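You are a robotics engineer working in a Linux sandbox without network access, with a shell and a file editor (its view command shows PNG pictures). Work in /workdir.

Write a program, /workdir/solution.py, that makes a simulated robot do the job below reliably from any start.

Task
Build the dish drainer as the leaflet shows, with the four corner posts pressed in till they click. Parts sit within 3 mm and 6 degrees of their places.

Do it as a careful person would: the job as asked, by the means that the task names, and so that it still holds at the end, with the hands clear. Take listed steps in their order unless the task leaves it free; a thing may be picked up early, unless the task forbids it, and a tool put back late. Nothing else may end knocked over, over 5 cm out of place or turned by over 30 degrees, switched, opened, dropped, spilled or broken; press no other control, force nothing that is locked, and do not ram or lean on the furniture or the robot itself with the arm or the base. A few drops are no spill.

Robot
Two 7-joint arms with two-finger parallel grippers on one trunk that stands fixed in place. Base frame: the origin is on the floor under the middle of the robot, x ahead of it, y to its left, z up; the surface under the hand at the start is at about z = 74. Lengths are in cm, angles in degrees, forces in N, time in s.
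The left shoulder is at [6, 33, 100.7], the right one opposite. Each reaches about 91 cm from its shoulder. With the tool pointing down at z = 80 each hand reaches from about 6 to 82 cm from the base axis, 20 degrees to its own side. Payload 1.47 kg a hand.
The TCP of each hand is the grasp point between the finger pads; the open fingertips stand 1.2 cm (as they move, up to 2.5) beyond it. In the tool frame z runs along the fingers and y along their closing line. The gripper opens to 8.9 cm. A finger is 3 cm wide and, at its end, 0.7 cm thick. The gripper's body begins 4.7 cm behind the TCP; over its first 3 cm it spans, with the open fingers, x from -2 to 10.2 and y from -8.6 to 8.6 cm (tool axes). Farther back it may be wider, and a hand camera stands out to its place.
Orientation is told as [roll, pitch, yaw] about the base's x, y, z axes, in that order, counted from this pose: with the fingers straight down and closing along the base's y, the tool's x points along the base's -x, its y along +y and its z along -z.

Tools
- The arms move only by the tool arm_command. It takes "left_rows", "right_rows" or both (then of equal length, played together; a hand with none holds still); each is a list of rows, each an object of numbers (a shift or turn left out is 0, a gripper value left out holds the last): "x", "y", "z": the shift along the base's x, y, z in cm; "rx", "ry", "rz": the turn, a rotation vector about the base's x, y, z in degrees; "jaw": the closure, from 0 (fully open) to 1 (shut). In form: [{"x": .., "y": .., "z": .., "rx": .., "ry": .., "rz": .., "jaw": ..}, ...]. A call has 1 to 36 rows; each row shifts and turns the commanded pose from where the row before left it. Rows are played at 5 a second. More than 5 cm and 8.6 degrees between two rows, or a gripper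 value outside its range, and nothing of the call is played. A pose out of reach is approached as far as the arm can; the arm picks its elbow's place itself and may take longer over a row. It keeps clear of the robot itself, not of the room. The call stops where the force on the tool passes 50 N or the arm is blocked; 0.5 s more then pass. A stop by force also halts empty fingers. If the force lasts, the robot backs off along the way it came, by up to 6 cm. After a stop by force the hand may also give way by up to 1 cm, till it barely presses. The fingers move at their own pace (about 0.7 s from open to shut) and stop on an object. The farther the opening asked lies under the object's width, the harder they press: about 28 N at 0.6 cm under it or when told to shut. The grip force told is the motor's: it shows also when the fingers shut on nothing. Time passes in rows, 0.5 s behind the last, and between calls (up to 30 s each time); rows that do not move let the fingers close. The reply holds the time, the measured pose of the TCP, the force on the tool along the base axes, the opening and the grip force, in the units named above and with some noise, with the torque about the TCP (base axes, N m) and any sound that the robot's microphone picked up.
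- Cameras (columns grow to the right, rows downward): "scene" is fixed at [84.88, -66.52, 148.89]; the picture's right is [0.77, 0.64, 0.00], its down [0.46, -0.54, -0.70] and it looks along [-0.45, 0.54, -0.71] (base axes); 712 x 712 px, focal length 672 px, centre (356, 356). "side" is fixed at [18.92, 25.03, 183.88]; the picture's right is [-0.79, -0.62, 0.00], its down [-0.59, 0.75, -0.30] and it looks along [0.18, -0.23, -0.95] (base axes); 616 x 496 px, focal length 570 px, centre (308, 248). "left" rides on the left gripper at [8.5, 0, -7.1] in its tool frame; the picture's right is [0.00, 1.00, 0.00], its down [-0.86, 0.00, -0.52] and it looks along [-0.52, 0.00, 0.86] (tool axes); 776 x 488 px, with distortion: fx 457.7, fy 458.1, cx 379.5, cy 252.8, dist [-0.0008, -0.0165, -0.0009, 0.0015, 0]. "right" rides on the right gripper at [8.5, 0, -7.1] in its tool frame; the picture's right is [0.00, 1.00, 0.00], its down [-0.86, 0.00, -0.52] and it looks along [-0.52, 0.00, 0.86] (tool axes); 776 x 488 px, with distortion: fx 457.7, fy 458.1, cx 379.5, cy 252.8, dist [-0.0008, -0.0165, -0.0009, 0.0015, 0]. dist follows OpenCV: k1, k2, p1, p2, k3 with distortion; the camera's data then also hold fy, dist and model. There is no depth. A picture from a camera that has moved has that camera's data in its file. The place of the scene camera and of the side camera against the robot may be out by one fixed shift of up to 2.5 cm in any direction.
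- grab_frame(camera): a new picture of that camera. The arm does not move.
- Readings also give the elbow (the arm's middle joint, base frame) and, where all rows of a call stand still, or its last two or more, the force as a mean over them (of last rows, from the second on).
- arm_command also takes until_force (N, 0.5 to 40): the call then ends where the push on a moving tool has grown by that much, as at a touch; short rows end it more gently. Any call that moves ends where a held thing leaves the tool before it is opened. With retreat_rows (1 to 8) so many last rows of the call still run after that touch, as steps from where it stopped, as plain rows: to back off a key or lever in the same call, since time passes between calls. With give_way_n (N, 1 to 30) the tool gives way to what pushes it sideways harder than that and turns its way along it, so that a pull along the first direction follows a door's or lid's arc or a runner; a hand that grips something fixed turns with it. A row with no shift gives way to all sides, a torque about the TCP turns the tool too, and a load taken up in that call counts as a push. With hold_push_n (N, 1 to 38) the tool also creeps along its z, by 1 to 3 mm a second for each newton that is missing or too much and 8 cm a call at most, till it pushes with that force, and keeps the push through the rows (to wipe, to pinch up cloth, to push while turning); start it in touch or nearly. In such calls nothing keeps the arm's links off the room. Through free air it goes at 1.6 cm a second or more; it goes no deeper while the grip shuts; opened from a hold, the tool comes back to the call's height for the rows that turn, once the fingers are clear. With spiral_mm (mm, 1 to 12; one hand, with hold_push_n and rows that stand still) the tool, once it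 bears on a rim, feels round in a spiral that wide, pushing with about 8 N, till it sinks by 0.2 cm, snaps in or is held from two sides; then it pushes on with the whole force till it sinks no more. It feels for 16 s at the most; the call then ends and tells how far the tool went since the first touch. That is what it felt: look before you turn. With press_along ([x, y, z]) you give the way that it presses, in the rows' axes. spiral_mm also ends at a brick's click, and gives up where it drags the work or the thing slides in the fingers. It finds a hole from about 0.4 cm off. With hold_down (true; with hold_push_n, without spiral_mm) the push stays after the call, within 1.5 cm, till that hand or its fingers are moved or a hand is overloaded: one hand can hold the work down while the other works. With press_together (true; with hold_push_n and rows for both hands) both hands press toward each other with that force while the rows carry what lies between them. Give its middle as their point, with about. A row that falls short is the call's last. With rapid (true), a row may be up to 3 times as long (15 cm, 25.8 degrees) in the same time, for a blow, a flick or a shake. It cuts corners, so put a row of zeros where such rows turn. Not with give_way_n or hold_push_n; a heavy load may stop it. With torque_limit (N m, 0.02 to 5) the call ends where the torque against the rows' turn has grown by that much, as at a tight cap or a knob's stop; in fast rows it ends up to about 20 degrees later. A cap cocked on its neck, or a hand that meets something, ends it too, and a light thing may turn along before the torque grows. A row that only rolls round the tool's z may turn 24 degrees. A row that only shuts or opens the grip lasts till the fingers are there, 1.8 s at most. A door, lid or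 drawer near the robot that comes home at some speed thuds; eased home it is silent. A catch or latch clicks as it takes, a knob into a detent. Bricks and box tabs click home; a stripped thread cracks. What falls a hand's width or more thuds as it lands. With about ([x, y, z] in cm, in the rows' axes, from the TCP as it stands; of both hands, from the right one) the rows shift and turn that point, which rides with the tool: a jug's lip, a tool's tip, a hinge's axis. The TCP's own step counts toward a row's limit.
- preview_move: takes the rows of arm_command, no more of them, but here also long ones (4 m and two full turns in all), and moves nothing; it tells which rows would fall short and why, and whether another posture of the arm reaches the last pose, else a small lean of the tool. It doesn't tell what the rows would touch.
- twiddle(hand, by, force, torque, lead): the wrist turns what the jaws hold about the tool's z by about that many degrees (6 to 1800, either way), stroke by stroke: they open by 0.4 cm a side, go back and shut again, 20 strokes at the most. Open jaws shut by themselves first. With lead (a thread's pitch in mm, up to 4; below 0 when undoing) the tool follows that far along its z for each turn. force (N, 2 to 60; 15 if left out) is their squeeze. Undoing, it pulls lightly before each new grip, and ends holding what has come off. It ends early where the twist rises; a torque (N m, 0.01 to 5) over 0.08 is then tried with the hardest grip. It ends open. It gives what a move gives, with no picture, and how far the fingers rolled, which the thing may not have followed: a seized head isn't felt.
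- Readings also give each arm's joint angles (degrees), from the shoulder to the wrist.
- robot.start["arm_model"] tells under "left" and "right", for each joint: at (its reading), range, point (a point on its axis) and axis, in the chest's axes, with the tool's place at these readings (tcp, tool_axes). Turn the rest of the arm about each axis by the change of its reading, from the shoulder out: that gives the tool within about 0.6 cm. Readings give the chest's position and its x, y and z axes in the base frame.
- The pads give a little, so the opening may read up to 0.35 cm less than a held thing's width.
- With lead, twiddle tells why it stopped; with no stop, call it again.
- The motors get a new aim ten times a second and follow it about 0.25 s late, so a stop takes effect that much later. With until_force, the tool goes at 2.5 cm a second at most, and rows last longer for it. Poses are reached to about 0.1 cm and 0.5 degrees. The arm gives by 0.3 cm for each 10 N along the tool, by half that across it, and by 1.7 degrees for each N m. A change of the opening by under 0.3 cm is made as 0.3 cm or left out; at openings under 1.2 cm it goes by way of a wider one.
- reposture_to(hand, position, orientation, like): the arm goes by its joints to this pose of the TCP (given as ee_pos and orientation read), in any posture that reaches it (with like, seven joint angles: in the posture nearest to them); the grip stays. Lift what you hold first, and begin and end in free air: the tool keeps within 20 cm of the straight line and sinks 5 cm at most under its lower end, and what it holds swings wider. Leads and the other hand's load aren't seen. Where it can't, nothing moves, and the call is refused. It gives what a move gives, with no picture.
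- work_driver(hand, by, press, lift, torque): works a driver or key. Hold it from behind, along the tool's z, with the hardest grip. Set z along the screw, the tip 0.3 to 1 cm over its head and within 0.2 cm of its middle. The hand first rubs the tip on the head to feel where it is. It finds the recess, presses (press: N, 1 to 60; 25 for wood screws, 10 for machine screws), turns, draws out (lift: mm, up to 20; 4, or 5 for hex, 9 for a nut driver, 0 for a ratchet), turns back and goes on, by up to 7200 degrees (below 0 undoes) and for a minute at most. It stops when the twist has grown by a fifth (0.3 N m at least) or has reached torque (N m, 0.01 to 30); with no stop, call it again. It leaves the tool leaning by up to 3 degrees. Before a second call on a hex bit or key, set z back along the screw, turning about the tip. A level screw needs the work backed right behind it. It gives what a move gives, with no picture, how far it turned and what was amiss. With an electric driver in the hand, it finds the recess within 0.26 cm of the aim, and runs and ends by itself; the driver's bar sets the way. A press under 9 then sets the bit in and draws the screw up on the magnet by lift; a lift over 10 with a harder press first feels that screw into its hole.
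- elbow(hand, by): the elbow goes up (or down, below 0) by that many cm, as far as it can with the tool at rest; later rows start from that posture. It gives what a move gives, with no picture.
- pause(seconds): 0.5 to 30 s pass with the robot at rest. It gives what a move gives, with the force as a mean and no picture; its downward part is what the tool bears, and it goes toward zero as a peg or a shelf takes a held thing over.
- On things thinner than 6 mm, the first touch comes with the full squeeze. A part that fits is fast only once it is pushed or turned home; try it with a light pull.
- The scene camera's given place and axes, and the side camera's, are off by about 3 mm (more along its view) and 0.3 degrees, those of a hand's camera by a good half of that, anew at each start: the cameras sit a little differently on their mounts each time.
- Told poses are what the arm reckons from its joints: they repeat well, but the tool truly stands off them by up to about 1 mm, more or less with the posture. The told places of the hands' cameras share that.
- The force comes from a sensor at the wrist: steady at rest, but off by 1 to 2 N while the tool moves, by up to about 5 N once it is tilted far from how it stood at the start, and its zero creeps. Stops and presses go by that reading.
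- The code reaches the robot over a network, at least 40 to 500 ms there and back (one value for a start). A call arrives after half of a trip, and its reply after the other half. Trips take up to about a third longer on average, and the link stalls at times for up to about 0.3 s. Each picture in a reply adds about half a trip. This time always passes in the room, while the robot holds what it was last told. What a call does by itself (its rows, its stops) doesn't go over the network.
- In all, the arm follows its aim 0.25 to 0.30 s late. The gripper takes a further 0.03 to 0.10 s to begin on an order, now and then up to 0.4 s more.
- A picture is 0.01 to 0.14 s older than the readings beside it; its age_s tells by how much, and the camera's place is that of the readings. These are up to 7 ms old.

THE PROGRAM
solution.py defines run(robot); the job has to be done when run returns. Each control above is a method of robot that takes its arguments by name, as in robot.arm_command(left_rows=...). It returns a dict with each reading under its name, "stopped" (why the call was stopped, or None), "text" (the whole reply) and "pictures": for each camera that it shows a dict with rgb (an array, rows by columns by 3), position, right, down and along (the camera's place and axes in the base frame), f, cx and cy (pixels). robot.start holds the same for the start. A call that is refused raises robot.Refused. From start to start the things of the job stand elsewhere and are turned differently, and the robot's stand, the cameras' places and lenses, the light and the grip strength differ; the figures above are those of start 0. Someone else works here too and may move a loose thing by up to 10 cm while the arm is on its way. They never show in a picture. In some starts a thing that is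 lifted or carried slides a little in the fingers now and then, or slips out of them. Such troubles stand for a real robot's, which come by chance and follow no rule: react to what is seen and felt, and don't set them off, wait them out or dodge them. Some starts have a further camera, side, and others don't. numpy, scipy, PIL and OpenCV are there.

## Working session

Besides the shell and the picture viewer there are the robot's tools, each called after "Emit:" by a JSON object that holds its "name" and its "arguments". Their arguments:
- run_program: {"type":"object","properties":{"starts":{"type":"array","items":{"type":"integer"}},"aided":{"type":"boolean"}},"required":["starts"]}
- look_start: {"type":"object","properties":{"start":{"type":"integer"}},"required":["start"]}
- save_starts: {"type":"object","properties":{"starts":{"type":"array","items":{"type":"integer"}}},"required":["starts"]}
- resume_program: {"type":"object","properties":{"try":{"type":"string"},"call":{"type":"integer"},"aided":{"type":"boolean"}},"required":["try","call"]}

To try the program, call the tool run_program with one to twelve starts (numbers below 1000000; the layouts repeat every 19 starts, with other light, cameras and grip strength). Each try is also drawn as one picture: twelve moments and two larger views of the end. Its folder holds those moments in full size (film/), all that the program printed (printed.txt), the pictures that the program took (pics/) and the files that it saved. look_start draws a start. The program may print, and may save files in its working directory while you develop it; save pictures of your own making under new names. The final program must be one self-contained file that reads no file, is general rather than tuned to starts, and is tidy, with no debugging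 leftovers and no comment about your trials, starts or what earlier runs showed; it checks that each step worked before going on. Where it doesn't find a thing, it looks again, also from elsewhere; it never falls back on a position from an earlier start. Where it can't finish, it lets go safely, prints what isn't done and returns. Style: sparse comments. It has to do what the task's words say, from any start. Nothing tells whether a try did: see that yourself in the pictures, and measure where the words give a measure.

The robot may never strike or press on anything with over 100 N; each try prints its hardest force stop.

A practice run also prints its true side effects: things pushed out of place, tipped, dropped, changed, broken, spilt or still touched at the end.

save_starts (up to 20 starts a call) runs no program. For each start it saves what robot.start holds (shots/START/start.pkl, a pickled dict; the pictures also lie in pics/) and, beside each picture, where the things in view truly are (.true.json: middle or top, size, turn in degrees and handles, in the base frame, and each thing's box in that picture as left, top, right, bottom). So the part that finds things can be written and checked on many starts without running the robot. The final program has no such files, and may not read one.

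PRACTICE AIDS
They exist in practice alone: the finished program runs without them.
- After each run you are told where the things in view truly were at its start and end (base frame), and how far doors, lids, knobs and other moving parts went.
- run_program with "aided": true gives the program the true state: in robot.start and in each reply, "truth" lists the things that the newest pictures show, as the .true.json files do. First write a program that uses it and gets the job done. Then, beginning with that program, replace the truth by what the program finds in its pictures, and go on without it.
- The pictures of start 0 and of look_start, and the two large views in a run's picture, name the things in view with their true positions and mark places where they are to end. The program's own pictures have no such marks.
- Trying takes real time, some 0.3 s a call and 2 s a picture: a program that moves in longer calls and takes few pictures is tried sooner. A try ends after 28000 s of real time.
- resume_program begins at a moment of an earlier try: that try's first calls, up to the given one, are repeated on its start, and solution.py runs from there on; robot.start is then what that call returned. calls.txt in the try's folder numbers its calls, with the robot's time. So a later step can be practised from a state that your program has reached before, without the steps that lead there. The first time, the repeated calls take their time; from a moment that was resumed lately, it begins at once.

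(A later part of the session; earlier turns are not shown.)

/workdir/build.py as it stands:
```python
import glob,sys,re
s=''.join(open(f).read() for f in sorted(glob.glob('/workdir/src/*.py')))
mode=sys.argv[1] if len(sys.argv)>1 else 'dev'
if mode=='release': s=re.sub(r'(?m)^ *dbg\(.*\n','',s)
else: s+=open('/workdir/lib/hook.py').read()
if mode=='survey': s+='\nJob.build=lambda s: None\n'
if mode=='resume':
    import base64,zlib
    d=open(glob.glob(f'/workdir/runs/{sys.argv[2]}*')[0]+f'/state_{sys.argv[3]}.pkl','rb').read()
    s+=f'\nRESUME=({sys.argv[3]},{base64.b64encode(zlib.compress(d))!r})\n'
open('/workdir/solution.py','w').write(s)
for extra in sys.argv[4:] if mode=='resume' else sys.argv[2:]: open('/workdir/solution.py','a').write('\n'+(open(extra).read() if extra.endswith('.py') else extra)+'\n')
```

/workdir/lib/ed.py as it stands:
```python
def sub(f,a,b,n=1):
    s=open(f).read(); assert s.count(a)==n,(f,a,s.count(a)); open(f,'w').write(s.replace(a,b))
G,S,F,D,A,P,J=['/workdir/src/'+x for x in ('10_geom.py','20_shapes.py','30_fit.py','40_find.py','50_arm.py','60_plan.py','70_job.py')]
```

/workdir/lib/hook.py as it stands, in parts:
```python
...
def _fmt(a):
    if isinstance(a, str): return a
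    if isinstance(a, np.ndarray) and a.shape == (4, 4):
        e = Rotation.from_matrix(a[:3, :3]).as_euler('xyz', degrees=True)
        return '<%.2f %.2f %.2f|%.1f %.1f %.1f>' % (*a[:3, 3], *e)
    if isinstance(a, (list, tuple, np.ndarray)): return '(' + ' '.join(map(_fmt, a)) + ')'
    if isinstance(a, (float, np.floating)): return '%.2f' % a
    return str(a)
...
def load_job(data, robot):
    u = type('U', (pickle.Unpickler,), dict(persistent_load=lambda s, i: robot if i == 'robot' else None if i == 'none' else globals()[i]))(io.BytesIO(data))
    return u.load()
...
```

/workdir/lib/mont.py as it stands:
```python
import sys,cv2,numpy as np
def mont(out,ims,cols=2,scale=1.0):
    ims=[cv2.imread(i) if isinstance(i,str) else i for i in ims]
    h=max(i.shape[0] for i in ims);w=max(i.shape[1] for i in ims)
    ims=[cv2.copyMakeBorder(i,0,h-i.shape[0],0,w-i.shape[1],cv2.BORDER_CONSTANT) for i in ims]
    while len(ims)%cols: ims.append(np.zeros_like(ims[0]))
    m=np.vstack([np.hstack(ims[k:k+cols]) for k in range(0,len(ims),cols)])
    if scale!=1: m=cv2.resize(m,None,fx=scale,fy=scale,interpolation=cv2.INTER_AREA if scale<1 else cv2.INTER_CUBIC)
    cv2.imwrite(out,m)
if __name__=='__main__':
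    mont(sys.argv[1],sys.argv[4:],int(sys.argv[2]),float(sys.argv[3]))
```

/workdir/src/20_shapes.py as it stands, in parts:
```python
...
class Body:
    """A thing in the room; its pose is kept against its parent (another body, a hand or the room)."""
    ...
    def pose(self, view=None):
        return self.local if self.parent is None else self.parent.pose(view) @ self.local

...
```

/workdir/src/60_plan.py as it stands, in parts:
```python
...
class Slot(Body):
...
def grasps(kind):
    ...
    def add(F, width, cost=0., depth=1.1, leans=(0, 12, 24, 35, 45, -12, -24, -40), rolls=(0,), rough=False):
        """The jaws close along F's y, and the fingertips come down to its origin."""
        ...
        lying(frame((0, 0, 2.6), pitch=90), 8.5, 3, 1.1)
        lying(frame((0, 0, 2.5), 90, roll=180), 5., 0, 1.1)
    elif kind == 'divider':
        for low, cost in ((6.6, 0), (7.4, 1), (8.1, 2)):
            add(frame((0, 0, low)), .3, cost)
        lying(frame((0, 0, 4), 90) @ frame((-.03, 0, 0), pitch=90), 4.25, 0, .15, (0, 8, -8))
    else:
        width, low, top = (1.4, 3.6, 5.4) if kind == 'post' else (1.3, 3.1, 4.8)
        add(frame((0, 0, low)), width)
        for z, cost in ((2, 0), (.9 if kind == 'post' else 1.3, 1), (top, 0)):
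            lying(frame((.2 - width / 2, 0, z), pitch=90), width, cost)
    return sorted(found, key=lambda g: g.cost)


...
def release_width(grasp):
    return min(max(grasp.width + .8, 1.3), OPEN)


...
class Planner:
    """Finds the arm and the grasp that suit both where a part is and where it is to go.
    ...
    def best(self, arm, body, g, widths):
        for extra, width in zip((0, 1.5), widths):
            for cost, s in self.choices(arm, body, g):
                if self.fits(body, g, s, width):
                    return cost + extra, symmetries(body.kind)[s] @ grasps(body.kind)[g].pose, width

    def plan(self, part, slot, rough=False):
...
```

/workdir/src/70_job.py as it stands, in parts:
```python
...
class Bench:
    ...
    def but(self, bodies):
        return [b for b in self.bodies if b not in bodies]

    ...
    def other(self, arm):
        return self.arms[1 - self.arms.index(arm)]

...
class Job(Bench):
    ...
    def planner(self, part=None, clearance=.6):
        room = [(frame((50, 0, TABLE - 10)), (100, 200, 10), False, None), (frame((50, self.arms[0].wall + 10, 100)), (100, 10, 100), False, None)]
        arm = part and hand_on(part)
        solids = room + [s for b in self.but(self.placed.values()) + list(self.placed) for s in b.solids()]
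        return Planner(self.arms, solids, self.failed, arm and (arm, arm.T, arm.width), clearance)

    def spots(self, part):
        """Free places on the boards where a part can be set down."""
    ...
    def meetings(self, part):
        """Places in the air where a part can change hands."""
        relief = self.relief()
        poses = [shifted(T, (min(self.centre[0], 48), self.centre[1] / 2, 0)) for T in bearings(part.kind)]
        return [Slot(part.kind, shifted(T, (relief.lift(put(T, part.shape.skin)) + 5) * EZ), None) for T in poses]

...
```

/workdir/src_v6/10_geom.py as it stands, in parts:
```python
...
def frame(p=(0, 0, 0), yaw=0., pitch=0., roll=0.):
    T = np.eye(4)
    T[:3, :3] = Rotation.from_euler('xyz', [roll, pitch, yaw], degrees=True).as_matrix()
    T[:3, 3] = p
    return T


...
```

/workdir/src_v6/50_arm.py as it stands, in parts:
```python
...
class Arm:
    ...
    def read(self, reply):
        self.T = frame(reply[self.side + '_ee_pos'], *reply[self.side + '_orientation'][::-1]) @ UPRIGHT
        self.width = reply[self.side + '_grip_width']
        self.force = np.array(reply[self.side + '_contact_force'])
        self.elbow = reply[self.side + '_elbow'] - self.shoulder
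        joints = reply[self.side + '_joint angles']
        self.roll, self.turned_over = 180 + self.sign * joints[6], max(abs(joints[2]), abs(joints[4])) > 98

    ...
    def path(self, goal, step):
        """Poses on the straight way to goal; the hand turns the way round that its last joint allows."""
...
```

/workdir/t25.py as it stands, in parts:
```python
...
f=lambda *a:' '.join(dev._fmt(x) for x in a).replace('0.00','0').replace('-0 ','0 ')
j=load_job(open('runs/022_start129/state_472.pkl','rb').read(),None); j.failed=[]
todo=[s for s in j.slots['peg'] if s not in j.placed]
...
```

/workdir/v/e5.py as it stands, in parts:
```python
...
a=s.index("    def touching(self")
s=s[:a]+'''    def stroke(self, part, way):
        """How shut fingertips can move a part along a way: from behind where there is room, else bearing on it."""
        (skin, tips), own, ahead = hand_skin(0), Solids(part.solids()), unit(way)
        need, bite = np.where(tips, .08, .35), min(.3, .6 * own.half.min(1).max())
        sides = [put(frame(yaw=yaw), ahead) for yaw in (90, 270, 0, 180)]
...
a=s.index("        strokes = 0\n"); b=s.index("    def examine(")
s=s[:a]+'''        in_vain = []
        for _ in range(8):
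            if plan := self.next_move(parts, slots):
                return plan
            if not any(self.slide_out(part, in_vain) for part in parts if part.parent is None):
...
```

```bash
cd /workdir && sed -n 380,720p src/70_job.py
```

```text
        if not -.25 < arm.width - grasp.width < (.6 if grasp.rough else .4 if grasp.shallow else .2):
            raise Trouble('the grip missed')
        part.attach(arm)
        if not grasp.rough:
            part.local = twist(untwist(grasp.rock @ part.local @ plan.take) * (1, 0, 1, 0, 1, 0)) @ inv(plan.take)
        if loose and part.kind in BARS:
            expected = part.middle()
            self.in_hand(part, [arm.look()], part.local, 1)
            if norm(part.middle() - expected) > 1.5:
                part.attach(None)
                raise Trouble(f'the {part.kind} has been moved')
        if giver:
            giver.jaw(min(giver.width + 1.2, OPEN))
            giver.shift(14 * way_out(giver.T, True))
            self.make_way(arm)
        elif arm.shift(3 * EZ, 1.):
            raise Trouble('the lift was stopped')

    def in_hand(self, part, views, grasped, play):
        """Fits a held part, first as it was grasped and then slid or turned between the pads. Returns how
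        well it shows and how it is now taken to be grasped, which changes only where it has plainly moved."""
        pivot = inv(grasped) @ frame(1.4 * EZ)

        def attempt(start, shift, turn):
            part.local = start
            share, count = fit(views, [part], [Free(part, shift, turn, pivot)], self.bodies, .3)[part]
            return (share - .35) * count, share, part.local

        slides = [shifted(grasped, z * EZ) for z in np.arange(-2, 2.1, .5)]
        axis = np.eye(3)[np.abs(grasped[0, :3]).argmax()]
        span = np.ptp(part.shape.skin @ axis) / 2 + 2
        rounds = [slides, [grasped @ frame(x * axis) for x in np.arange(-span, span, .6)]]
        rounds += [[turned(T, frame(pitch=s * pitch), 1.4 * EZ) for T in slides for s in (-1, 1)] for pitch in (8, 16, 25)]
        steady = best = attempt(grasped, (.05, .03, 0), (.5, 0, .3))
        for starts in rounds:
            best = max(best, *(attempt(T, (.3, .05 * play, .3), (play, 4, play / 2)) for T in starts), key=lambda f: f[0])
            if best[1] > (.7 if part.kind in BARS else .6):
                break
        moved = best[0] > steady[0] + .15 * abs(steady[0]) + 4
        dbg(' SLID' if moved else ' aim part', steady[:2], 'wide', best[:2], inv(pivot) @ inv(grasped) @ best[2] @ pivot)
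        _, share, part.local = best if moved else steady
        return share, part.local if moved else grasped

    def anchor(self, plan):
        """Looks with both cameras and corrects the fixture under a held part. Returns the views if it shows."""
        own, side = views = plan.arm.look(), self.other(plan.arm).look()
        root, group = self.family(plan.slot)
        shares = (fit([own], group, [level(root, .1, .1)], self.bodies, .3)[root],
                  fit([side], group, [Free(side.slack, .15, 0)], self.bodies, .3)[root])
        dbg('  anchor', *shares, side.slack.local[:3, 3])
        return views if max(rating(*share) for share in shares) > .4 else None

    def aim(self, plan, grasped):
        """Makes sure of both the held part and its place. Returns how the part is now grasped."""
        arm, part, root = plan.arm, plan.part, plan.slot.line()[-1]
        if arm.width < grasps(part.kind)[plan.grasp].width - .2:
            raise Trouble(f'the {part.kind} has slipped out')
        supposed = root.local
        if not (views := self.anchor(plan)):
            dbg(' aim again', root.local)
            hover = inv(supposed) @ shifted(arm.T, 3 * EZ)
            self.relocate(root, arm, supposed)
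            self.travel(arm, root.local @ hover)
            self.watch(arm, part.middle())
            if not (views := self.anchor(plan)):
                raise Trouble(f'the {root.kind} does not show under the hand')
        return self.in_hand(part, views, grasped, 1)[1]

    def corner_first(self, arm, tool):
        """Dips one corner of the holder into the frame and draws it into the frame's corner."""
        corner = np.array([2.5, -4.25, 0])

        def move(inset, height, tilt, step, **options):
            tilted = turned(np.eye(4), frame(pitch=5 * tilt, roll=4 * tilt), corner)
            arm.follow(arm.path(tool(shifted(tilted, height * EZ - inset * np.sign(corner))), step), **options)

        move(.25, 1.6, 1, 1.)
        move(.25, .8, 1, .2, until_force=4)
        move(-.14, .8, 1, .1)
        move(-.14, .5, 1, .1)
        move(-.04, .4, 0, .1)

    def lower(self, plan):
        """Lets the held part down into its slot, looking again and feeling for the way where it catches."""
        arm, part, slot = plan.arm, plan.part, plan.slot
        turn, grasped, leeway = plan.leave @ inv(plan.take), part.local, LEEWAY.get(part.kind, .3)

        def tool(offset):
            return slot.pose() @ offset @ turn @ inv(part.local)

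        hover = tool(frame((slot.depth + 4) * EZ))
        self.make_way(arm, hover)
        self.travel(arm, hover)
        self.watch(arm, slot.middle() + (slot.depth + 1) * EZ)
        grasped = self.aim(plan, grasped)
        for attempt, probe in enumerate(PROBES):
            for _ in range(2):
                if arm.follow(arm.path(tool(frame((slot.depth + .5) * EZ)), 2)):
                    raise Trouble('the way down was stopped')
                grasped = self.aim(plan, grasped)
                goal = tool(frame((slot.depth + .5) * EZ))
                if np.abs(untwist(goal @ inv(arm.T))[3:]).max() < np.radians(.6) and norm((goal - arm.T)[:3, 3]) < .3:
                    break
            miss = (slot.pose() @ frame(probe) - part.pose() @ inv(turn))[:3, 3] * (1, 1, 0)
            if part.kind == 'holder' and slot.depth:
                self.corner_first(arm, tool)
            elif np.abs(miss).max() > .05:
                arm.shift(miss)
            seat = tool(np.eye(4))[2, 3]
            arm.shift((seat - 1 - arm.T[2, 3]) * EZ, .25, until_force=6)
            dbg(' down', attempt, 'miss', miss[:2], 'short', arm.T[2, 3] - seat, arm.force)
            if arm.T[2, 3] - seat > leeway and attempt == len(PROBES) - 1:
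                arm.feel_in(3)
                dbg(' spiral', arm.T[2, 3] - seat)
            tips_below = max(0, part.shape.lowest(part.pose()) - put(arm.T, hand_skin(round(arm.width, 1))[0])[:, 2].min())
            if arm.T[2, 3] - seat < leeway + tips_below * (part.kind == 'runner') or not slot.depth:
                return
            arm.shift((seat + slot.depth + .5 - arm.T[2, 3]) * EZ, 1.)
        raise Trouble(f'the {part.kind} would not go in')

    def click(self, arm, slot):
        for force in (18, 35):
            if 'snap' not in arm.heard:
                arm.shift(-1.5 * EZ, .15, until_force=force)
                dbg(' press', force, arm.force, arm.heard)
        if 'snap' in arm.heard:
            self.clicked.add(slot)

    def place(self, plan):
        arm, part, slot = plan.arm, plan.part, plan.slot
        if slot.parent is None:
            self.make_way(arm)
            return self.travel(arm, slot.pose() @ plan.leave)
        arm.heard = ''
        self.lower(plan)
        if part.kind == 'post' and slot.parent is self.base:
            self.click(arm, slot)
        arm.jaw(.93 if part.kind == 'hoop' else release_width(grasps(part.kind)[plan.grasp]))
        dbg(' release', arm.width)
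        part.parent, part.local = slot.parent, slot.local
        rises = [*np.arange(.3, 3.4, .3), 6] if part.kind == 'hoop' else [1.5, 3, 4.5, 6]
        arm.follow([shifted(arm.T, rise * way_out(arm.T)) for rise in rises])
        if not slot.depth:
            part.attach(None)

    def measure(self, slot, views):
        """Fits the part in a slot, within the play that it has there. Tells how well it shows."""
        part, found = self.placed[slot], []
        for lean in (0, -4, 4) if part.kind == 'hoop' else (0,):
            part.local = slot.local @ turned(np.eye(4), frame(pitch=lean), .8 * EZ)
            play = Free(part, (.03, .03, 0), (.2, 2, .3), frame(.8 * EZ)) if part.kind == 'hoop' else Free(part, (.04, .04, 0), .3)
            found.append((*fit(views, [part], [play], self.bodies, .3)[part], part.local))
        share, count, part.local = max(found, key=lambda f: f[0])
        dbg(' check', part.kind, share, count, inv(slot.local) @ part.local)
        if part.kind not in ('hoop', 'holder'):
            part.local = slot.local
        return share, count

    def point_at(self, slot, centre, radius):
        """Brings shut fingers over the top of a fitted part, a ball about the height centre.
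        Returns the arm and the point of the part that they would touch."""
        plan = self.planner(clearance=.15).plan(slot, slot)
        if not plan.arm:
            raise Trouble(f'a fitted {slot.kind} cannot be reached')
        arm, rest = plan.arm, slot.pose() @ plan.take
        top = put(slot.pose(), centre * EZ) - radius * rest[:3, 2]
        self.make_way(arm, rest)
        arm.jaw(0)
        self.travel(arm, shifted(rest, top - put(rest, finger_reach(0) * EZ) + 4 * EZ))
        return arm, put(inv(slot.pose()), top)

    def press_home(self, slot):
        """Presses on the top of a post that did not click while it was held."""
        arm = self.point_at(slot, 7.75, .35)[0]
        arm.heard = ''
        arm.shift(-5 * EZ, .3, until_force=4)
        self.click(arm, slot)
        arm.shift(4 * EZ)

    def straighten(self, slot):
        """Sets the shut fingers on the crown of a leaning hoop and draws it upright."""
        hoop, (arm, crown) = self.placed[slot], self.point_at(slot, 4.05, 4.31)
        for attempt in range(5):
            view = arm.look()
            fit([view], self.family(slot)[1], [level(self.base, .1, .1)], self.bodies, .3)
            if self.measure(slot, [view])[0] < .4 or not leans(hoop, slot) or attempt == 4:
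                return
            top, across = put(hoop.pose(), crown), slot.pose()[:3, 0]
            arm.shift(top - put(arm.T, finger_reach(0) * EZ) + .8 * EZ)
            arm.shift(-1.4 * EZ, .12, until_force=3)
            dbg(' straighten', put(arm.T, finger_reach(0) * EZ) - top, arm.force)
            draw = (hoop.pose()[:3, 3] - top) @ across * across
            arm.follow([shifted(arm.T, share * draw - .12 * EZ) for share in (0, 0, *np.linspace(0, 1.3, 9), 1.3, 1.15, 1, 1, 1)])
            dbg('  drawn', put(arm.T, finger_reach(0) * EZ) - put(slot.pose(), crown), arm.force)
            arm.follow([shifted(arm.T, z * EZ) for z in (.1, .2, .4, 2, 4)])

    def check(self, plan):
        arm, part, slot = plan.arm, plan.part, plan.slot
        view = arm.look()
        self.placed[slot] = part
        fit([view], self.family(slot)[1], [level(self.base, .1, .15)], self.bodies, .5 if part.kind == 'holder' else .3)
        if self.measure(slot, [view])[0] < .42:
            del self.placed[slot]
            raise Trouble(f'the {part.kind} does not show in its place')
        if leans(part, slot):
            self.straighten(slot)
        if part.kind == 'post' and slot not in self.clicked:
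            self.press_home(slot)

    def set_down(self, plan):
        """Puts the held part on the nearest free spot, to be gripped anew. Tells whether there is one."""
        arm, part = plan.arm, plan.part
        planner, width = self.planner(), release_width(grasps(part.kind)[plan.grasp])
        for spot in sorted(self.spots(part), key=lambda s: norm(s.middle() - part.middle())):
            if leave := planner.best(arm, spot, plan.grasp, (width,)):
                self.place(plan._replace(slot=spot, leave=leave[1]))
                return True
        return False

    def let_go(self, part):
        """Lowers a held part onto the emptiest stretch of a board, however it hangs in the fingers."""
        arm = hand_on(part)
        skin, relief, board = self.outline(arm), self.relief(), self.boards[self.arms.index(arm)]
        ways = [put(board.pose(), (x, y, 0)) - part.middle() for x in (-7, 0, 7) for y in (-6, 0, 6)]
        poses = [shifted(arm.T, d + relief.lift(put(arm.T, skin) + d) * EZ) for d in ways]
        self.make_way(arm)
        self.approach(arm, arm.within_reach(min(poses, key=lambda T: T[2, 3])))
        arm.shift(-18 * EZ, .5, until_force=4)
        arm.jaw(arm.width + 1.5)
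        part.attach(None)
        arm.shift(6 * way_out(arm.T))

    def seek(self, part):
        """Finds a part anew; it may turn out to sit in its place after all."""
        self.placed = {slot: other for slot, other in self.placed.items() if other is not part}
        self.find(part)
        for slot in self.slots[part.kind]:
            if slot not in self.placed and sits(part, slot):
                self.placed[slot], part.parent, part.local = part, slot.parent, slot.local

    def recover(self, plan, tries):
        arm, part, holder = plan.arm, plan.part, hand_on(plan.part)
        if holder is not arm:
            arm.jaw(plan.opening)
            arm.shift((12 if holder else 4) * way_out(arm.T, holder))
        if holder and holder.width < .15:
            part.attach(None)
            holder.shift(4 * way_out(holder.T))
        elif holder:
            if tries % 3 and (holder is not arm or self.set_down(plan)):
                return
            self.let_go(part)
        self.seek(part)

    def step(self, kind, depth, places):
        slots = self.slots.setdefault(kind, [Slot(kind, frame(p), parent, depth) for parent, p in places])
        tries = 0
        while tries or (todo := [s for s in slots if s not in self.placed]):
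            try:
                if tries:
                    self.recover(self.plan, tries)
                    tries = 0
                    continue
                plan = self.plan = self.choose(todo)
                dbg('==', kind, plan.arm.side, plan.cost, plan.take, plan.slot.local, 'direct' if plan.slot in slots else 'VIA')
                if not hand_on(plan.part):
                    self.make_way(plan.arm, plan.part.parent and taking(plan))
                plan.arm.jaw(plan.opening)
                if self.examine(plan):
                    self.pick(plan)
                    self.place(plan)
                    if plan.slot in slots:
                        self.check(plan)
                        if self.troubles(plan.part):
                            self.audit()
            except Trouble as trouble:
                dbg('TROUBLE', str(trouble), self.plan.arm.T, self.plan.arm.width)
                self.failed.append((self.plan.part, self.plan.arm, self.plan.grasp))
                tries = self.troubles(self.plan.part)
                if tries > 8:
                    raise Lost(str(trouble)) from trouble
        return [self.placed[s] for s in slots]

    def audit(self):
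        """Looks the drainer over and mends what it can. Tells whether all was well."""
        arm = self.plan.arm
        arm.jaw(OPEN)
        views = self.look_round(arm, self.base.middle() + 4 * EZ, 27)
        fit(views, self.family(self.base)[1], [level(self.base, .2, .3)] + slacks(views), self.bodies, .5)
        seen = {slot: self.measure(slot, views) for slot in self.placed}
        missing = [slot for slot, (share, count) in seen.items() if share < .35 and count > 30]
        leaning = [slot for slot, part in self.placed.items() if leans(part, slot)]
        dbg('AUDIT', len(missing), len(leaning))
        for slot in missing:
            self.seek(self.placed[slot])
        for slot in () if missing else leaning:
            self.straighten(slot)
        return not missing and not leaning

    def build(self):
        base = self.base
        self.step('runner', 1.4, [(base, (RUNNER_X, s * RUNNER_Y, FLOOR)) for s in (-1, 1)])
        self.step('hoop', 1.6, [(base, (RUNNER_X + x, 0, FLOOR)) for x in HOOP_HOLES])
        holder, = self.step('holder', 1.2, [(base, (FRAME_X, 0, FLOOR))])
        self.step('divider', 8.2, [(holder, (0, 0, .3))])
        self.step('post', 1.75, [(base, (i * SOCKET_X, j * SOCKET_Y, FLOOR)) for i, j in SIGNS])
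        rails = self.step('rail', 1.5, [(base, (0, s * SOCKET_Y, FLOOR + SHOULDER)) for s in (-1, 1)])
        self.step('peg', 1.2, [(rail, (x, 0, .2)) for rail in rails for x in PEG_HOLES])

    def complete(self):
        for _ in range(4):
            self.build()
            with contextlib.suppress(Trouble):
                if self.audit():
                    return

    def withdraw(self):
        for part in filter(hand_on, self.bodies):
            self.let_go(part)
        for arm in self.arms:
            self.make_way(arm)

    def undone(self):
        fitted = [slot.kind for slot in self.placed]
        notes = [f'{n - fitted.count(kind)} of {n} {kind}s not fitted' for kind, n in WANTED.items() if fitted.count(kind) < n]
        notes += [f'a {part.kind} is askew' for slot, part in self.placed.items() if not sits(part, slot)]
        return notes + ['a post was not heard to click' for slot in self.placed if slot.kind == 'post' and slot not in self.clicked]


def run(robot):
    job = Job(robot)
    try:
        job.survey()
        job.complete()
    except Exception as error:
        dbg(traceback.format_exc())
        print('Stopped:', error)
    job.withdraw()
    notes = job.undone()
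    print('Not done: ' + '; '.join(notes) if notes else 'The drainer is built.')
```

```bash
cd /workdir && python build.py dev && cat > t26.py <<'EOF'
import sys,time,warnings; sys.path.insert(0,'lib'); warnings.simplefilter('ignore')
from dev import *
import dev
f=lambda *a:' '.join(dev._fmt(x) for x in a).replace('0.00','0').replace('-0 ','0 ')
j=load_job(open('runs/022_start129/state_472.pkl','rb').read(),None); j.failed=[]
todo=[s for s in j.slots['peg'] if s not in j.placed]
part=[b for b in j.but(j.placed.values()) if b.kind=='peg' and b.parent is None][0]
slot=todo[0]
part.local=frame((46,3,74.65),0,90,-100)
pl=j.planner(part,.35)
G=grasps('peg')
print('slot grasps',[(a.side[0],g) for g,gr in enumerate(G) for a in j.arms if not gr.rough and pl.best(a,slot,g,(release_width(gr),))])
print('nonrough',[(g,f(gr.pose)) for g,gr in enumerate(G) if not gr.rough])
for m in j.meetings(part)+j.spots(part):
    first=pl.plan(part,m,True)
    if not first.arm: print('no first',f(m.pose())); continue
    width=G[first.grasp].width
    giver=(first.arm,m.pose()@first.leave,width) if m.parent is None else None
    then=Planner(j.arms,[s for s in pl.solids if s[3] is not part],[],giver,.35)
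    B=Body('peg',m.pose())
    oth=j.other(first.arm)
    ch=[g for g,gr in enumerate(G) if then.choices(oth,B,g)]
    ok=[g for g,gr in enumerate(G) if then.best(oth,B,g,np.add(gr.width,gr.margins))]
    print(f(m.pose()),first.arm.side,'g',first.grasp,f(G[first.grasp].pose),'choices',len(ch),'ok',ok)
EOF
python t26.py
```

```text
slot grasps [('l', 5), ('l', 10), ('r', 17), ('l', 17), ('r', 28), ('l', 28), ('r', 29), ('l', 29), ('r', 30), ('l', 30), ('r', 31), ('l', 31)]
nonrough [(0, '<0 0 5.62|180.0 0.0 180.0>'), (5, '<0.29 0 5.87|180.0 -12.0 180.0>'), (10, '<-0.29 0 5.87|180.0 12.0 180.0>'), (17, '<0.58 0 6.01|180.0 -24.0 180.0>'), (28, '<0.81 0 6.02|180.0 -35.0 180.0>'), (29, '<-0.58 0 6.01|180.0 24.0 180.0>'), (30, '<1.00 0 5.94|180.0 -45.0 180.0>'), (31, '<-0.91 0 5.99|180.0 40.0 180.0>')]
<48.00 3.38 87.97|-135.0 0.0 0.0> left g 2 <2.07 0 2.00|180.0 90.0 0.0> choices 0 ok []
<48.00 8.01 83.19|-45.0 0.0 180.0> left g 2 <2.07 0 2.00|180.0 90.0 0.0> choices 8 ok []
<51.27 5.70 89.40|90.0 45.0 -90.0> left g 2 <2.07 0 2.00|180.0 90.0 0.0> choices 19 ok []
<48.00 8.01 87.97|180.0 -45.0 -90.0> right g 3 <2.07 0 4.80|0.0 -90.0 0.0> choices 0 ok []
<44.73 5.70 89.70|90.0 -45.0 90.0> right g 1 <2.07 0 2.00|0.0 -90.0 0.0> choices 13 ok []
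<48.00 3.38 83.19|0.0 45.0 90.0> right g 1 <2.07 0 2.00|0.0 -90.0 0.0> choices 8 ok []
no first <48.00 5.70 89.40|180.0 0.0 0.0>
no first <48.00 5.70 82.85|0.0 0.0 180.0>
<48.00 8.97 83.75|90.0 -90.0 0.0> right g 19 <2.46 0 2.82|180.0 66.0 -0.0> choices 3 ok []
<48.00 2.42 83.75|-90.0 90.0 0.0> right g 18 <2.46 0 1.18|0.0 -66.0 0.0> choices 6 ok []
no first <48.04 -14.77 75.40|0.0 -0.0 0.3>
no first <55.04 -14.73 75.40|0.0 -0.0 0.3>
no first <62.04 -14.70 75.40|0.0 -0.0 0.3>
no first <69.04 -14.67 75.40|0.0 -0.0 0.3>
```

```bash
cd /workdir && cat src/50_arm.py && sed -n 150,256p src/20_shapes.py
```

```text
# ---------------------------------------------------------------- the arms

UPRIGHT = np.diag([-1., 1., -1., 1.])
OPEN = 8.9
# The wrist's least and greatest distance from the shoulder.
FOLDED, STRETCHED = 18., 63.9


class Trouble(Exception):
    """A step did not go as planned."""


class Lost(Exception):
    """The job cannot go on."""


def lean_of(T):
    return unit(np.cross(T[:3, 2], EZ)) * np.radians(angle(T[:3, 2], -EZ))


def heading(T):
    """The tool's yaw with its lean taken out."""
    return np.degrees(np.arctan2(-T[1, 0] - T[0, 1], T[1, 1] - T[0, 0]))


def tool_at(state):
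    """The tool's pose from position, heading and lean."""
    return shifted(twist(np.r_[0, 0, 0, state[4:]]) @ frame(yaw=state[3]) @ UPRIGHT, state[:3])


class Arm:
    def __init__(self, robot, side, arms):
        self.robot, self.side, self.arms = robot, side, arms
        self.sign = 1 if side == 'left' else -1
        self.shoulder = np.add(robot.start['chest position'], robot.start['arm_model'][side]['point'][1])
        self.lens = Body(None, np.eye(4))
        self.read(robot.start)
        self.mount, self.looks = inv(self.T) @ told_camera(robot.start['pictures'][side]), 1
        self.limit, self.wall, self.heard = 99., 50., ''

    def read(self, reply):
        self.T = frame(reply[self.side + '_ee_pos'], *reply[self.side + '_orientation'][::-1]) @ UPRIGHT
        self.width = reply[self.side + '_grip_width']
        self.force = np.array(reply[self.side + '_contact_force'])
        self.elbow = reply[self.side + '_elbow'] - self.shoulder
        joints = reply[self.side + '_joint angles']
        self.roll, self.turned_over = 180 + self.sign * joints[6], max(abs(joints[2]), abs(joints[4])) > 98

    def pose(self, view=None):
        return self.T if view is None else view.hands[self.side][0]

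    def view(self, picture):
        return View(picture, self.lens, {a.side: (a.T, a.width) for a in self.arms})

    def look(self):
        """Takes a picture; the camera's place tells the hand's pose more finely than the readings do."""
        picture = self.robot.grab_frame(camera=self.side)['pictures'][self.side]
        self.looks += 1
        self.mount = self.mount @ twist(untwist(inv(self.T @ self.mount) @ told_camera(picture)) / self.looks)
        self.T = told_camera(picture) @ inv(self.mount)
        return self.view(picture)

    def wrist(self, T):
        """The way from the shoulder to the wrist joint."""
        z = T[:3, 2]
        d = T[:3, 3] - 24.7 * z - self.shoulder
        return d - 7.6 * unit(d - (d @ z) * z)

    def bearing(self, T):
        d = self.wrist(T)
        return np.degrees(np.arctan2(d[1], d[0]))

    def near_wall(self, T):
        """Whether the raised elbow would stick out too far toward the wall."""
        w = self.wrist(T)
        rise = np.arctan2(w[2], norm(w[:2])) + np.arccos(np.clip((w @ w - 348) / (59.5 * norm(w)), -1, 1))
        return self.shoulder[1] + min(0, 29.8 * np.cos(rise)) * unit(w[:2])[1] > max(self.wall - 18, self.shoulder[1] + .5)

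    def winding(self, T):
        """How far the last joint stands from the middle of its range."""
        return wrap(heading(T) - self.bearing(T) - 180)

    def strain(self, T):
        """The cost of working at T and of lifting from there."""
        if T[2, 2] > -.52 or -self.sign * T[1, 3] > self.limit or self.near_wall(shifted(T, 7 * EZ)):
            return np.inf
        near, far = sorted(norm(self.wrist(U)) for U in (T, shifted(T, 7 * EZ)))
        winding = abs(self.winding(T))
        if near < FOLDED or far > STRETCHED or winding > 152:
            return np.inf
        return max(0, FOLDED + 7 - near) / 3 + max(0, far + 3 - STRETCHED) / 3 + max(0, winding - 70) / 60

    def within_reach(self, T):
        while norm(self.wrist(T)) > STRETCHED and T[0, 3] > 25:
            T = shifted(T, -.2 * unit(self.wrist(T) * (1, 1, 0)))
        while self.near_wall(T) or norm(self.wrist(T)) < FOLDED:
            T = shifted(T, (.2, .1, 0))
        return T

    def path(self, goal, step):
        """Poses on the straight way to goal; the hand turns the way round that its last joint allows."""
        a, b = (np.r_[T[:3, 3], heading(T), lean_of(T)] for T in (self.T, goal))
        if abs(wrap(b[3] - a[3])) < 8:
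            b[3] = a[3] + wrap(b[3] - a[3])
        else:
            middle = self.bearing(self.T) + self.roll
            a[3], b[3] = middle + wrap(a[3] - middle), self.bearing(goal) + 180 + self.winding(goal)
        n = max(1, norm((b - a)[:3]) / step, (abs(b[3] - a[3]) + np.degrees(norm((b - a)[4:]))) / 8)
        return [tool_at(s) for s in np.linspace(a, b, int(np.ceil(n)) + 1)[1:]]

    def call(self, control, **arguments):
        reply = getattr(self.robot, control)(**arguments)
        for arm in self.arms:
            arm.read(reply)
        self.heard += str(reply.get('heard', ''))
        return reply['stopped']

    def follow(self, poses, step=4.5, **options):
        """Moves through the poses; returns why the move was stopped, or None. The arm aims in
        steps of 1 mm and half a degree, so shifts are rounded and very small turns left out."""
        moves = np.array([np.r_[(B - A)[:3, 3], np.degrees(untwist(B @ inv(A))[3:])] for A, B in zip([self.T] + poses, poses)])
        moves[-1, :3] += moves[:, :3].sum(0).round(1) - moves[:, :3].sum(0)
        if np.abs(moves[:, 3:]).sum(0).max() < .3:
            moves[:, 3:] = 0
        rows = []
        for move in moves:
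            n = int(np.ceil(max(norm(move[:3]) / step, norm(move[3:]) / 8.4, .1)))
            rows += [dict(zip(('x', 'y', 'z', 'rx', 'ry', 'rz'), map(float, move / n)))] * n
        for i in range(0, len(rows), 36):
            if stopped := self.call('arm_command', **{self.side + '_rows': rows[i:i + 36]}, **options):
                return stopped

    def shift(self, d, step=2., **options):
        return self.follow([shifted(self.T, d)], step, **options)

    def jaw(self, width):
        self.call('arm_command', **{self.side + '_rows': [dict(jaw=float(np.clip(1 - width / OPEN, 0, 1)))]})

    def feel_in(self, width):
        return self.call('arm_command', **{self.side + '_rows': [dict(z=0)] * 2}, hold_push_n=8, spiral_mm=width, press_along=[0, 0, -1])

    def raise_elbow(self):
        """The elbow drifts sideways as the arm works, and could swing out into the room."""
        last, allowed = np.inf, 2 if self.shoulder[1] + self.elbow[1] > self.wall - 15 else 6
        while allowed < (drift := abs(self.elbow @ unit(np.cross(EZ, self.wrist(self.T))))) < last - 1:
            last = drift
            self.call('elbow', hand=self.side, by=8)

    def unwind(self):
        """Rises and takes the plain posture again, after the shoulder or the wrist has turned over."""
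        self.follow(self.path(self.within_reach(shifted(self.T, max(0, 104 - self.T[2, 3]) * EZ)), 4.4))
        bearing, winding = self.bearing(frame(self.T[:3, 3]) @ UPRIGHT), np.clip(self.winding(self.T), -150, 150)
        T = self.within_reach(frame(self.T[:3, 3], bearing + 180 + winding) @ UPRIGHT)
        with contextlib.suppress(self.robot.Refused):
            self.call('reposture_to', hand=self.side, position=T[:3, 3].tolist(), orientation=[0, 0, float(heading(T))],
                      like=[float(q) for q in (-self.sign * bearing, 0, 0, 110, 0, 70, self.sign * winding)])
        dbg('UNWIND', self.side, self.T, T, self.turned_over)

    def fly(self, poses):
        """Follows a long way through free air, minding the elbow where the arm folds."""
        folded = 36 if self.shoulder[1] > self.wall - 25 else 27
        cuts = [i for i, T in enumerate(poses) if i == 0 or i % 3 == 0 and norm(self.wrist(T)[:2]) < folded]
        for i, j in zip(cuts, cuts[1:] + [len(poses)]):
            self.raise_elbow()
            if stopped := self.follow(poses[i:j]):
                dbg('SHORT stopped', stopped[:90], self.T)
                raise Trouble(stopped)
        if norm((self.T - poses[-1])[:3, 3]) > 1 or norm(untwist(inv(self.T) @ poses[-1])[3:]) > .07:
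            dbg('SHORT', self.T, poses[-1])
            raise Trouble('a pose was out of reach')


def post_shape():
    s = Shape()
    s.rod((0, 0, .2), (0, 0, SHOULDER), .7)
    s.rod((0, 0, SHOULDER), (0, 0, 7.75), .4)
    s.circle(0, 0, .2, .7, n=24)
    s.circle(0, 0, SHOULDER, .7, n=24)
    s.circle(0, 0, 8.1, .24, n=10)
    return s.done()


def peg_shape():
    s = Shape()
    s.rod((0, 0, .35), (0, 0, 1.2), .4)
    s.rod((0, 0, 1.2), (0, 0, 5.22), .63)
    s.rod((0, 0, 5.22), (0, 0, 6.2), .65)
    for z, r, n in ((0, .24, 12), (1.2, .63, 20), (5.22, .65, 20), (6.4, .45, 14)):
        s.circle(0, 0, z, r, n=n)
    return s.done()


def board_shape(hx, hy, bars):
    s = Shape()
    s.block(0, 0, 0, 1, hx, hy, False, .8)
    for x, y, top, bx, by in bars:
        s.block(x, y, 1, top, bx, by, False, .6)
    return s.done()


def leaflet_shape():
    """The leaflet on its stand; its origin is the middle of its lower edge."""
    s = Shape()
    s.box(9.5, 0, 0, .2, 9.5, 21)
    s.solids.append((frame(pitch=32) @ frame((.3, 0, 15)), (.3, 21.5, 15), False))
    s.line((0, -21, .1), (0, 21, .1), bright=EX)
    return s.done()


SHAPES = dict(
    base=base_shape(), hoop=hoop_shape(), holder=holder_shape(), divider=divider_shape(), post=post_shape(), peg=peg_shape(),
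    runner=bar_shape(8.8, 1., 1.6, [(-7.9, .4), (7.9, .4)] + [(x, .315) for x in HOOP_HOLES]),
    rail=bar_shape(13.5, .9, 1.4, [(x, .425) for x in (-SOCKET_X, SOCKET_X) + PEG_HOLES]),
    leaflet=leaflet_shape(),
    tray=board_shape(14.48, 14, [(0, 10.8, 3., 12.5, 1.4), (0, 5.5, 2.6, 12.5, 1.1), (-7, -1, 3.2, 1.2, 2.8)]),
    rack=board_shape(14.48, 13, [(4, 0, 3.42, .9, 12), (12, 0, 3.42, .9, 12)]))


BARS = ('runner', 'rail')


class Body:
    """A thing in the room; its pose is kept against its parent (another body, a hand or the room)."""

    def __init__(self, kind, local, parent=None):
        self.kind, self.local, self.parent = kind, local, parent

    @property
    def shape(self):
        return SHAPES[self.kind]

    def pose(self, view=None):
        return self.local if self.parent is None else self.parent.pose(view) @ self.local

    def middle(self):
        return put(self.pose(), self.shape.middle)

    def attach(self, parent):
        T = self.pose()
        self.parent = parent
        self.local = T if parent is None else inv(parent.pose()) @ T

    def line(self):
        return [self] + (self.parent.line() if isinstance(self.parent, Body) else [])

    def solids(self, view=None):
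        T = self.pose(view)
        return [(T @ F, half, is_round, self) for F, half, is_round in self.shape.solids]


def finger_reach(width):
    """How far the fingertips stand beyond the TCP at this opening."""
    return np.interp(width, (0, 1.5, 3, 4.5, 6, 7.5, 8.9), (2.5, 2.52, 2.48, 2.35, 2.12, 1.75, 1.2))


def hand_boxes(width):
    """The gripper as boxes in the tool frame, each as its x, y and z range."""
    w, tip = width / 2, finger_reach(width)
    out, low = np.interp(width, (0, 3, 6, 8.9), (5.3, 6.5, 7.8, 8.7)), np.interp(width, (0, 3, 6, 8.9), (3.6, 4., 4.8, 6.))
    half = [(1.55, w, w + .7, tip - 3.9, tip), (.8, w + .7, w + 1.3, tip - 3.9, tip - .8),
            (1.5, w, w + 1.75, tip - 7.3, tip - 3.9), (.75, w + 1.7, w + 2.8, tip - 7.3, tip - 4.9),
            (.75, w + 2.7, out, -low - 3.5, -low + .4)]
    boxes = [(-x, x, *sorted((s * y0, s * y1)), z0, z1) for x, y0, y1, z0, z1 in half for s in (-1, 1)]
    return boxes + [(-2.2, 2.8, -4.5, 4.5, -6.5, -4.5), (-2.8, 3., -4.9, 4.9, -9., -6.5), (-3.8, 3.8, -5., 5., -20., -9.),
                    (-5.9, -3., -2.2, 2.2, -11.8, -7.9), (7.2, 10.9, -1.8, 1.8, -9.8, -6.2), (3., 8., -.6, .6, -12.5, -9.)]


def hand_solids(T, width):
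    return [(T @ frame(np.reshape(b, (3, 2)).mean(1)), np.diff(np.reshape(b, (3, 2))).ravel() / 2, False, None)
            for b in hand_boxes(width)]


@functools.cache
def hand_skin(width):
    """Points on the gripper, and which of them are on the fingertips."""
    skins = [put(T, box_skin(half, .5 if i < 4 else 1.4)) for i, (T, half, _, _) in enumerate(hand_solids(np.eye(4), width))]
    return np.vstack(skins), np.concatenate([np.full(len(P), i < 4) for i, P in enumerate(skins)])
```

```bash
cd /workdir && python - <<'EOF'
import sys; sys.path.insert(0,'lib')
from ed import *
sub(P,"""        add(frame((0, 0, low)), width)
""","""        add(frame((0, 0, low)), width)
        add(frame((0, 0, low + 1.1)), width, 5)
""")
EOF
python build.py dev && python t26.py && timeout 550 python t25.py
```

```text
slot grasps [('l', 5), ('l', 10), ('r', 17), ('l', 17), ('r', 28), ('l', 28), ('r', 29), ('l', 29), ('r', 30), ('l', 30), ('l', 32), ('l', 33), ('r', 34), ('l', 34), ('r', 35), ('l', 35), ('r', 36), ('l', 36), ('r', 37), ('l', 37), ('r', 38), ('l', 38), ('r', 39), ('l', 39)]
nonrough [(0, '<0 0 5.62|180.0 0.0 180.0>'), (5, '<0.29 0 5.87|180.0 -12.0 180.0>'), (10, '<-0.29 0 5.87|180.0 12.0 180.0>'), (17, '<0.58 0 6.01|180.0 -24.0 180.0>'), (28, '<0.81 0 6.02|180.0 -35.0 180.0>'), (29, '<-0.58 0 6.01|180.0 24.0 180.0>'), (30, '<1.00 0 5.94|180.0 -45.0 180.0>'), (31, '<0 0 6.72|180.0 0.0 180.0>'), (32, '<0.29 0 6.97|180.0 -12.0 180.0>'), (33, '<-0.29 0 6.97|180.0 12.0 180.0>'), (34, '<0.58 0 7.11|180.0 -24.0 180.0>'), (35, '<0.81 0 7.12|180.0 -35.0 180.0>'), (36, '<-0.58 0 7.11|180.0 24.0 180.0>'), (37, '<1.00 0 7.04|180.0 -45.0 180.0>'), (38, '<-0.91 0 5.99|180.0 40.0 180.0>'), (39, '<-0.91 0 7.09|180.0 40.0 180.0>')]
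<48.00 3.38 87.97|-135.0 0.0 0.0> left g 2 <2.07 0 2.00|180.0 90.0 0.0> choices 0 ok []
<48.00 8.01 83.19|-45.0 0.0 180.0> left g 2 <2.07 0 2.00|180.0 90.0 0.0> choices 16 ok [31, 32, 33, 34, 35, 36, 37, 39]
<51.27 5.70 89.40|90.0 45.0 -90.0> left g 2 <2.07 0 2.00|180.0 90.0 0.0> choices 20 ok [37]
<48.00 8.01 87.97|180.0 -45.0 -90.0> right g 3 <2.07 0 4.80|0.0 -90.0 0.0> choices 0 ok []
<44.73 5.70 89.70|90.0 -45.0 90.0> right g 1 <2.07 0 2.00|0.0 -90.0 0.0> choices 14 ok []
<48.00 3.38 83.19|0.0 45.0 90.0> right g 1 <2.07 0 2.00|0.0 -90.0 0.0> choices 16 ok [31, 32, 33, 34, 35, 36]
no first <48.00 5.70 89.40|180.0 0.0 0.0>
no first <48.00 5.70 82.85|0.0 0.0 180.0>
<48.00 8.97 83.75|90.0 -90.0 0.0> right g 19 <2.46 0 2.82|180.0 66.0 -0.0> choices 3 ok []
<48.00 2.42 83.75|-90.0 90.0 0.0> right g 18 <2.46 0 1.18|0.0 -66.0 0.0> choices 9 ok [35, 37, 39]
no first <48.04 -14.77 75.40|0.0 -0.0 0.3>
no first <55.04 -14.73 75.40|0.0 -0.0 0.3>
no first <62.04 -14.70 75.40|0.0 -0.0 0.3>
no first <69.04 -14.67 75.40|0.0 -0.0 0.3>
slot <70.78 6.89 81.52|-0.0 0.0 -89.5> centre (62.42 11.39 74.00)
(45.49 -0.62 74.65) 0.6 31 [('r', 1), ('r', 2), ('l', 2), ('r', 3), ('r', 4), ('l', 4), ('r', 6), ('r', 7)] ['l', 'l', 'l', 'r', 'r', 'r', None, None, 'r', 'l'] 4
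(45.49 -0.62 74.65) 0.15 34 [('r', 1), ('r', 2), ('l', 2), ('r', 3), ('r', 4), ('l', 4), ('r', 6), ('r', 7)] ['l', 'l', 'l', 'r', 'r', 'r', None, None, 'r', 'l'] 4
  -> ('left', np.float64(6.554704509618378)) 19.128729820251465
(44.78 -2.49 74.65) 0.6 34 [('r', 1), ('r', 2), ('l', 2), ('r', 3), ('r', 4), ('l', 4), ('r', 6), ('r', 7)] ['l', 'l', 'r', 'r', 'r', 'r', None, None, 'r', 'l'] 4
(44.78 -2.49 74.65) 0.15 35 [('r', 1), ('r', 2), ('l', 2), ('r', 3), ('r', 4), ('l', 4), ('r', 6), ('r', 7)] ['l', 'l', 'r', 'r', 'r', 'r', None, None, 'r', 'l'] 4
  -> ('right', np.float64(5.745021552231693)) 7.267234563827515
(45.43 6.23 74.65) 0.6 48 [('r', 1), ('l', 1), ('r', 2), ('l', 2), ('r', 3), ('l', 3), ('r', 4), ('l', 4)] ['l', 'l', 'l', 'r', 'r', 'r', None, None, 'r', 'r'] 4
(45.43 6.23 74.65) 0.15 48 [('r', 1), ('l', 1), ('r', 2), ('l', 2), ('r', 3), ('l', 3), ('r', 4), ('l', 4)] ['l', 'l', 'l', 'r', 'r', 'r', None, None, 'r', 'r'] 4
  -> ('right', 5.297520661157025) 14.634177207946777
(44.00 1.27 74.65) 0.6 48 [('r', 1), ('l', 1), ('r', 2), ('l', 2), ('r', 3), ('l', 3), ('r', 4), ('l', 4)] ['l', 'l', 'l', 'r', 'r', 'r', None, None, 'l', 'r'] 4
(44.00 1.27 74.65) 0.15 48 [('r', 1), ('l', 1), ('r', 2), ('l', 2), ('r', 3), ('l', 3), ('r', 4), ('l', 4)] ['l', 'l', 'l', 'r', 'r', 'r', None, None, 'l', 'r'] 4
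  -> ('right', 5.297520661157025) 11.75295615196228
['<48.00 3.38 87.97|-135.0 0.0 0.0>', '<48.00 8.01 83.19|-45.0 0.0 180.0>', '<51.27 5.70 89.40|90.0 45.0 -90.0>', '<48.00 8.01 87.97|180.0 -45.0 -90.0>', '<44.73 5.70 89.70|90.0 -45.0 90.0>', '<48.00 3.38 83.19|0.0 45.0 90.0>', '<48.00 5.70 89.40|180.0 0.0 0.0>', '<48.00 5.70 82.85|0.0 0.0 180.0>', '<48.00 8.97 83.75|90.0 -90.0 0.0>', '<48.00 2.42 83.75|-90.0 90.0 0.0>']
```

```bash
cd /workdir && cat v/drop.py; cat build.py; cat ev.sh; cat hl.sh; cat resume.py; cat lib/hook.py
```

```text
_pick = Job.pick
DROPPED = []
def pick(s, plan):
    _pick(s, plan)
    rng = s.__dict__.setdefault('rng', np.random.default_rng(int(abs(s.centre[0] * 1e5))))
    kinds = s.__dict__.setdefault('kinds', list(rng.permutation(['runner', 'hoop', 'hoop', 'holder', 'divider', 'post', 'post', 'rail', 'peg', 'peg'])[:3]))
    kind = plan.part.kind
    left = WANTED[kind] - sum(x.kind == kind for x in s.placed)
    if kind in kinds and kind not in DROPPED and plan.slot.parent and rng.random() < 1 / left:
        DROPPED.append(kind); arm = plan.arm; frac = rng.choice([0, 0, .3, .6, .9])
        if frac:
            goal = shifted(arm.T, (plan.slot.middle() - plan.part.middle()) * (1, 1, 0) * frac)
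            goal = shifted(goal, max(0, s.relief().lift(put(goal, s.outline(arm)))) * EZ)
            s.make_way(arm); s.travel(arm, arm.within_reach(goal))
        elif rng.random() < .5: arm.shift(-rng.uniform(0, 2) * EZ)
        dbg('DROP', kind, frac, plan.part.middle())
        arm.jaw(arm.width + 1); arm.jaw(0)
        if arm.width < .15: raise Trouble('dropped')
Job.pick = pick
import glob,sys,re
s=''.join(open(f).read() for f in sorted(glob.glob('/workdir/src/*.py')))
mode=sys.argv[1] if len(sys.argv)>1 else 'dev'
if mode=='release': s=re.sub(r'(?m)^ *dbg\(.*\n','',s)
else: s+=open('/workdir/lib/hook.py').read()
if mode=='survey': s+='\nJob.build=lambda s: None\n'
if mode=='resume':
    import base64,zlib
    d=open(glob.glob(f'/workdir/runs/{sys.argv[2]}*')[0]+f'/state_{sys.argv[3]}.pkl','rb').read()
    s+=f'\nRESUME=({sys.argv[3]},{base64.b64encode(zlib.compress(d))!r})\n'
open('/workdir/solution.py','w').write(s)
for extra in sys.argv[4:] if mode=='resume' else sys.argv[2:]: open('/workdir/solution.py','a').write('\n'+(open(extra).read() if extra.endswith('.py') else extra)+'\n')
#!/bin/bash
# ev.sh RUN: the unusual events of each start
for d in /workdir/runs/$1_start*; do echo "--- $(basename $d)"; awk '/==/{k=$3" "$4} /DROP|TROUBLE|SLID|spiral|found|VIA|again|straighten|Lost|Error|BUMP|SHORT|real|GIVE|rake/{print $1,k":",substr($0,length($1)+2)}' $d/log.txt | grep -v "${2:-zzz}" | sed 's/; the commanded pose is now the measured one//; s/ it sank and bears again, or is held fro.*//; s/-0\.00\b/0/g; s/\b0\.00\b/0/g; s/-0\.0\b/0/g; s/\b0\.0\b/0/g; s/\b0\././g; s/  */ /g' | cut -c1-170; done
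#!/bin/bash
for d in runs/$1_start*; do echo -n "$(basename $d): "; grep -e straighten -e "check hoop" -e AUDIT -e release $d/log.txt | awk '/AUDIT/{printf "\n    AUDIT "; next} /release/{if($3<1.2)printf "w%s ",$3; next} /check/{split($0,a,"|"); split(a[2],b," "); printf "%s ",b[2]; next}{printf "S "}'; echo; done
# resume.py RUN:CALL ... : one dev build that resumes any of these states, stopping after the next fitted part
import sys,subprocess,base64,zlib,glob
subprocess.run(['python','build.py','dev'])
S=[]
for a in sys.argv[1:]:
    run,call=a.split(':'); d=glob.glob(f'runs/{run}*')[0]
    t=[float(l.split()[1]) for l in open(d+'/calls.txt') if l.split()[0]==call][0]
    S.append((t,int(call),base64.b64encode(zlib.compress(open(f'{d}/state_{call}.pkl','rb').read()))))
open('solution.py','a').write(f'''
STATES={S!r}
STOP_AFTER=1
_run2=run
def run(robot):
    global RESUME
    RESUME=min(STATES,key=lambda s:abs(s[0]-robot.start['time']))[1:]
    _run2(robot)
''')
print([s[:2] for s in S])


# ---- dev hook
import pickle, time, traceback
NCALL = [0]
def _fmt(a):
    if isinstance(a, str): return a
    if isinstance(a, np.ndarray) and a.shape == (4, 4):
        e = Rotation.from_matrix(a[:3, :3]).as_euler('xyz', degrees=True)
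        return '<%.2f %.2f %.2f|%.1f %.1f %.1f>' % (*a[:3, 3], *e)
    if isinstance(a, (list, tuple, np.ndarray)): return '(' + ' '.join(map(_fmt, a)) + ')'
    if isinstance(a, (float, np.floating)): return '%.2f' % a
    return str(a)
LOGF = []
def dbg(*a):
    import warnings
    with warnings.catch_warnings():
        warnings.simplefilter('ignore')
        s = '%d ' % NCALL[0] + ' '.join(map(_fmt, a))
    print(s, file=LOGF[0], flush=True) if LOGF else print(s)
class Recorder:
    def __init__(s, robot):
        s.robot, s.start, s.Refused = robot, robot.start, robot.Refused
        s.f = open('rec.pkl', 'wb'); s.save('start', {}, robot.start)
    def save(s, name, k, r):
        r = dict(r); r['pictures'] = {c: {a: b for a, b in p.items() if a != 'rgb'} for c, p in (r.get('pictures') or {}).items()}
        pickle.dump((name, k, r, NCALL[0]), s.f); s.f.flush()
    def __getattr__(s, name):
        def call(**k):
            r = getattr(s.robot, name)(**k); NCALL[0] += 1; s.save(name, k, r); return r
        return call

import io, base64, zlib
class _P(pickle.Pickler):
    def persistent_id(s, o):
        if isinstance(o, type) and globals().get(o.__name__) is o and o.__name__ in ('Job', 'Arm', 'Body', 'Slot', 'View', 'Plan', 'Grasp'): return o.__name__
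        if type(o).__name__ in ('Recorder', 'Replay'): return 'robot'
        if type(o).__name__ == 'View': return 'none'
def dump_job(job):
    f = io.BytesIO(); keep = [a.__dict__.pop('reply', None) for a in job.arms]
    _P(f).dump(job)
    for a, r in zip(job.arms, keep): a.reply = r
    return f.getvalue()
def load_job(data, robot):
    u = type('U', (pickle.Unpickler,), dict(persistent_load=lambda s, i: robot if i == 'robot' else None if i == 'none' else globals()[i]))(io.BytesIO(data))
    return u.load()
_choose = Job.choose
def choose(s, *a, **k):
    if LOGF: open('state_%d.pkl' % NCALL[0], 'wb').write(dump_job(s))
    return _choose(s, *a, **k)
Job.choose = choose
RESUME = None
_run = run
def run(robot):
    LOGF.append(open('log.txt', 'w')); t = time.time()
    try:
        if RESUME:
            NCALL[0] = RESUME[0]
            job = load_job(zlib.decompress(base64.b64decode(RESUME[1])), Recorder(robot))
            for a in job.arms: a.read(robot.start)
            job.complete(); job.withdraw(); print(job.undone())
        else: _run(Recorder(robot))
    except Exception: dbg(traceback.format_exc()); print(traceback.format_exc()[-70:])
    dbg('real', time.time() - t, 'cpu', time.process_time())
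STOP_AFTER = None
_check = Job.check
def check(s, plan):
    global STOP_AFTER
    _check(s, plan)
    if STOP_AFTER is not None:
        STOP_AFTER -= 1
        if STOP_AFTER <= 0: raise Lost('dev stop')
Job.check = check
```

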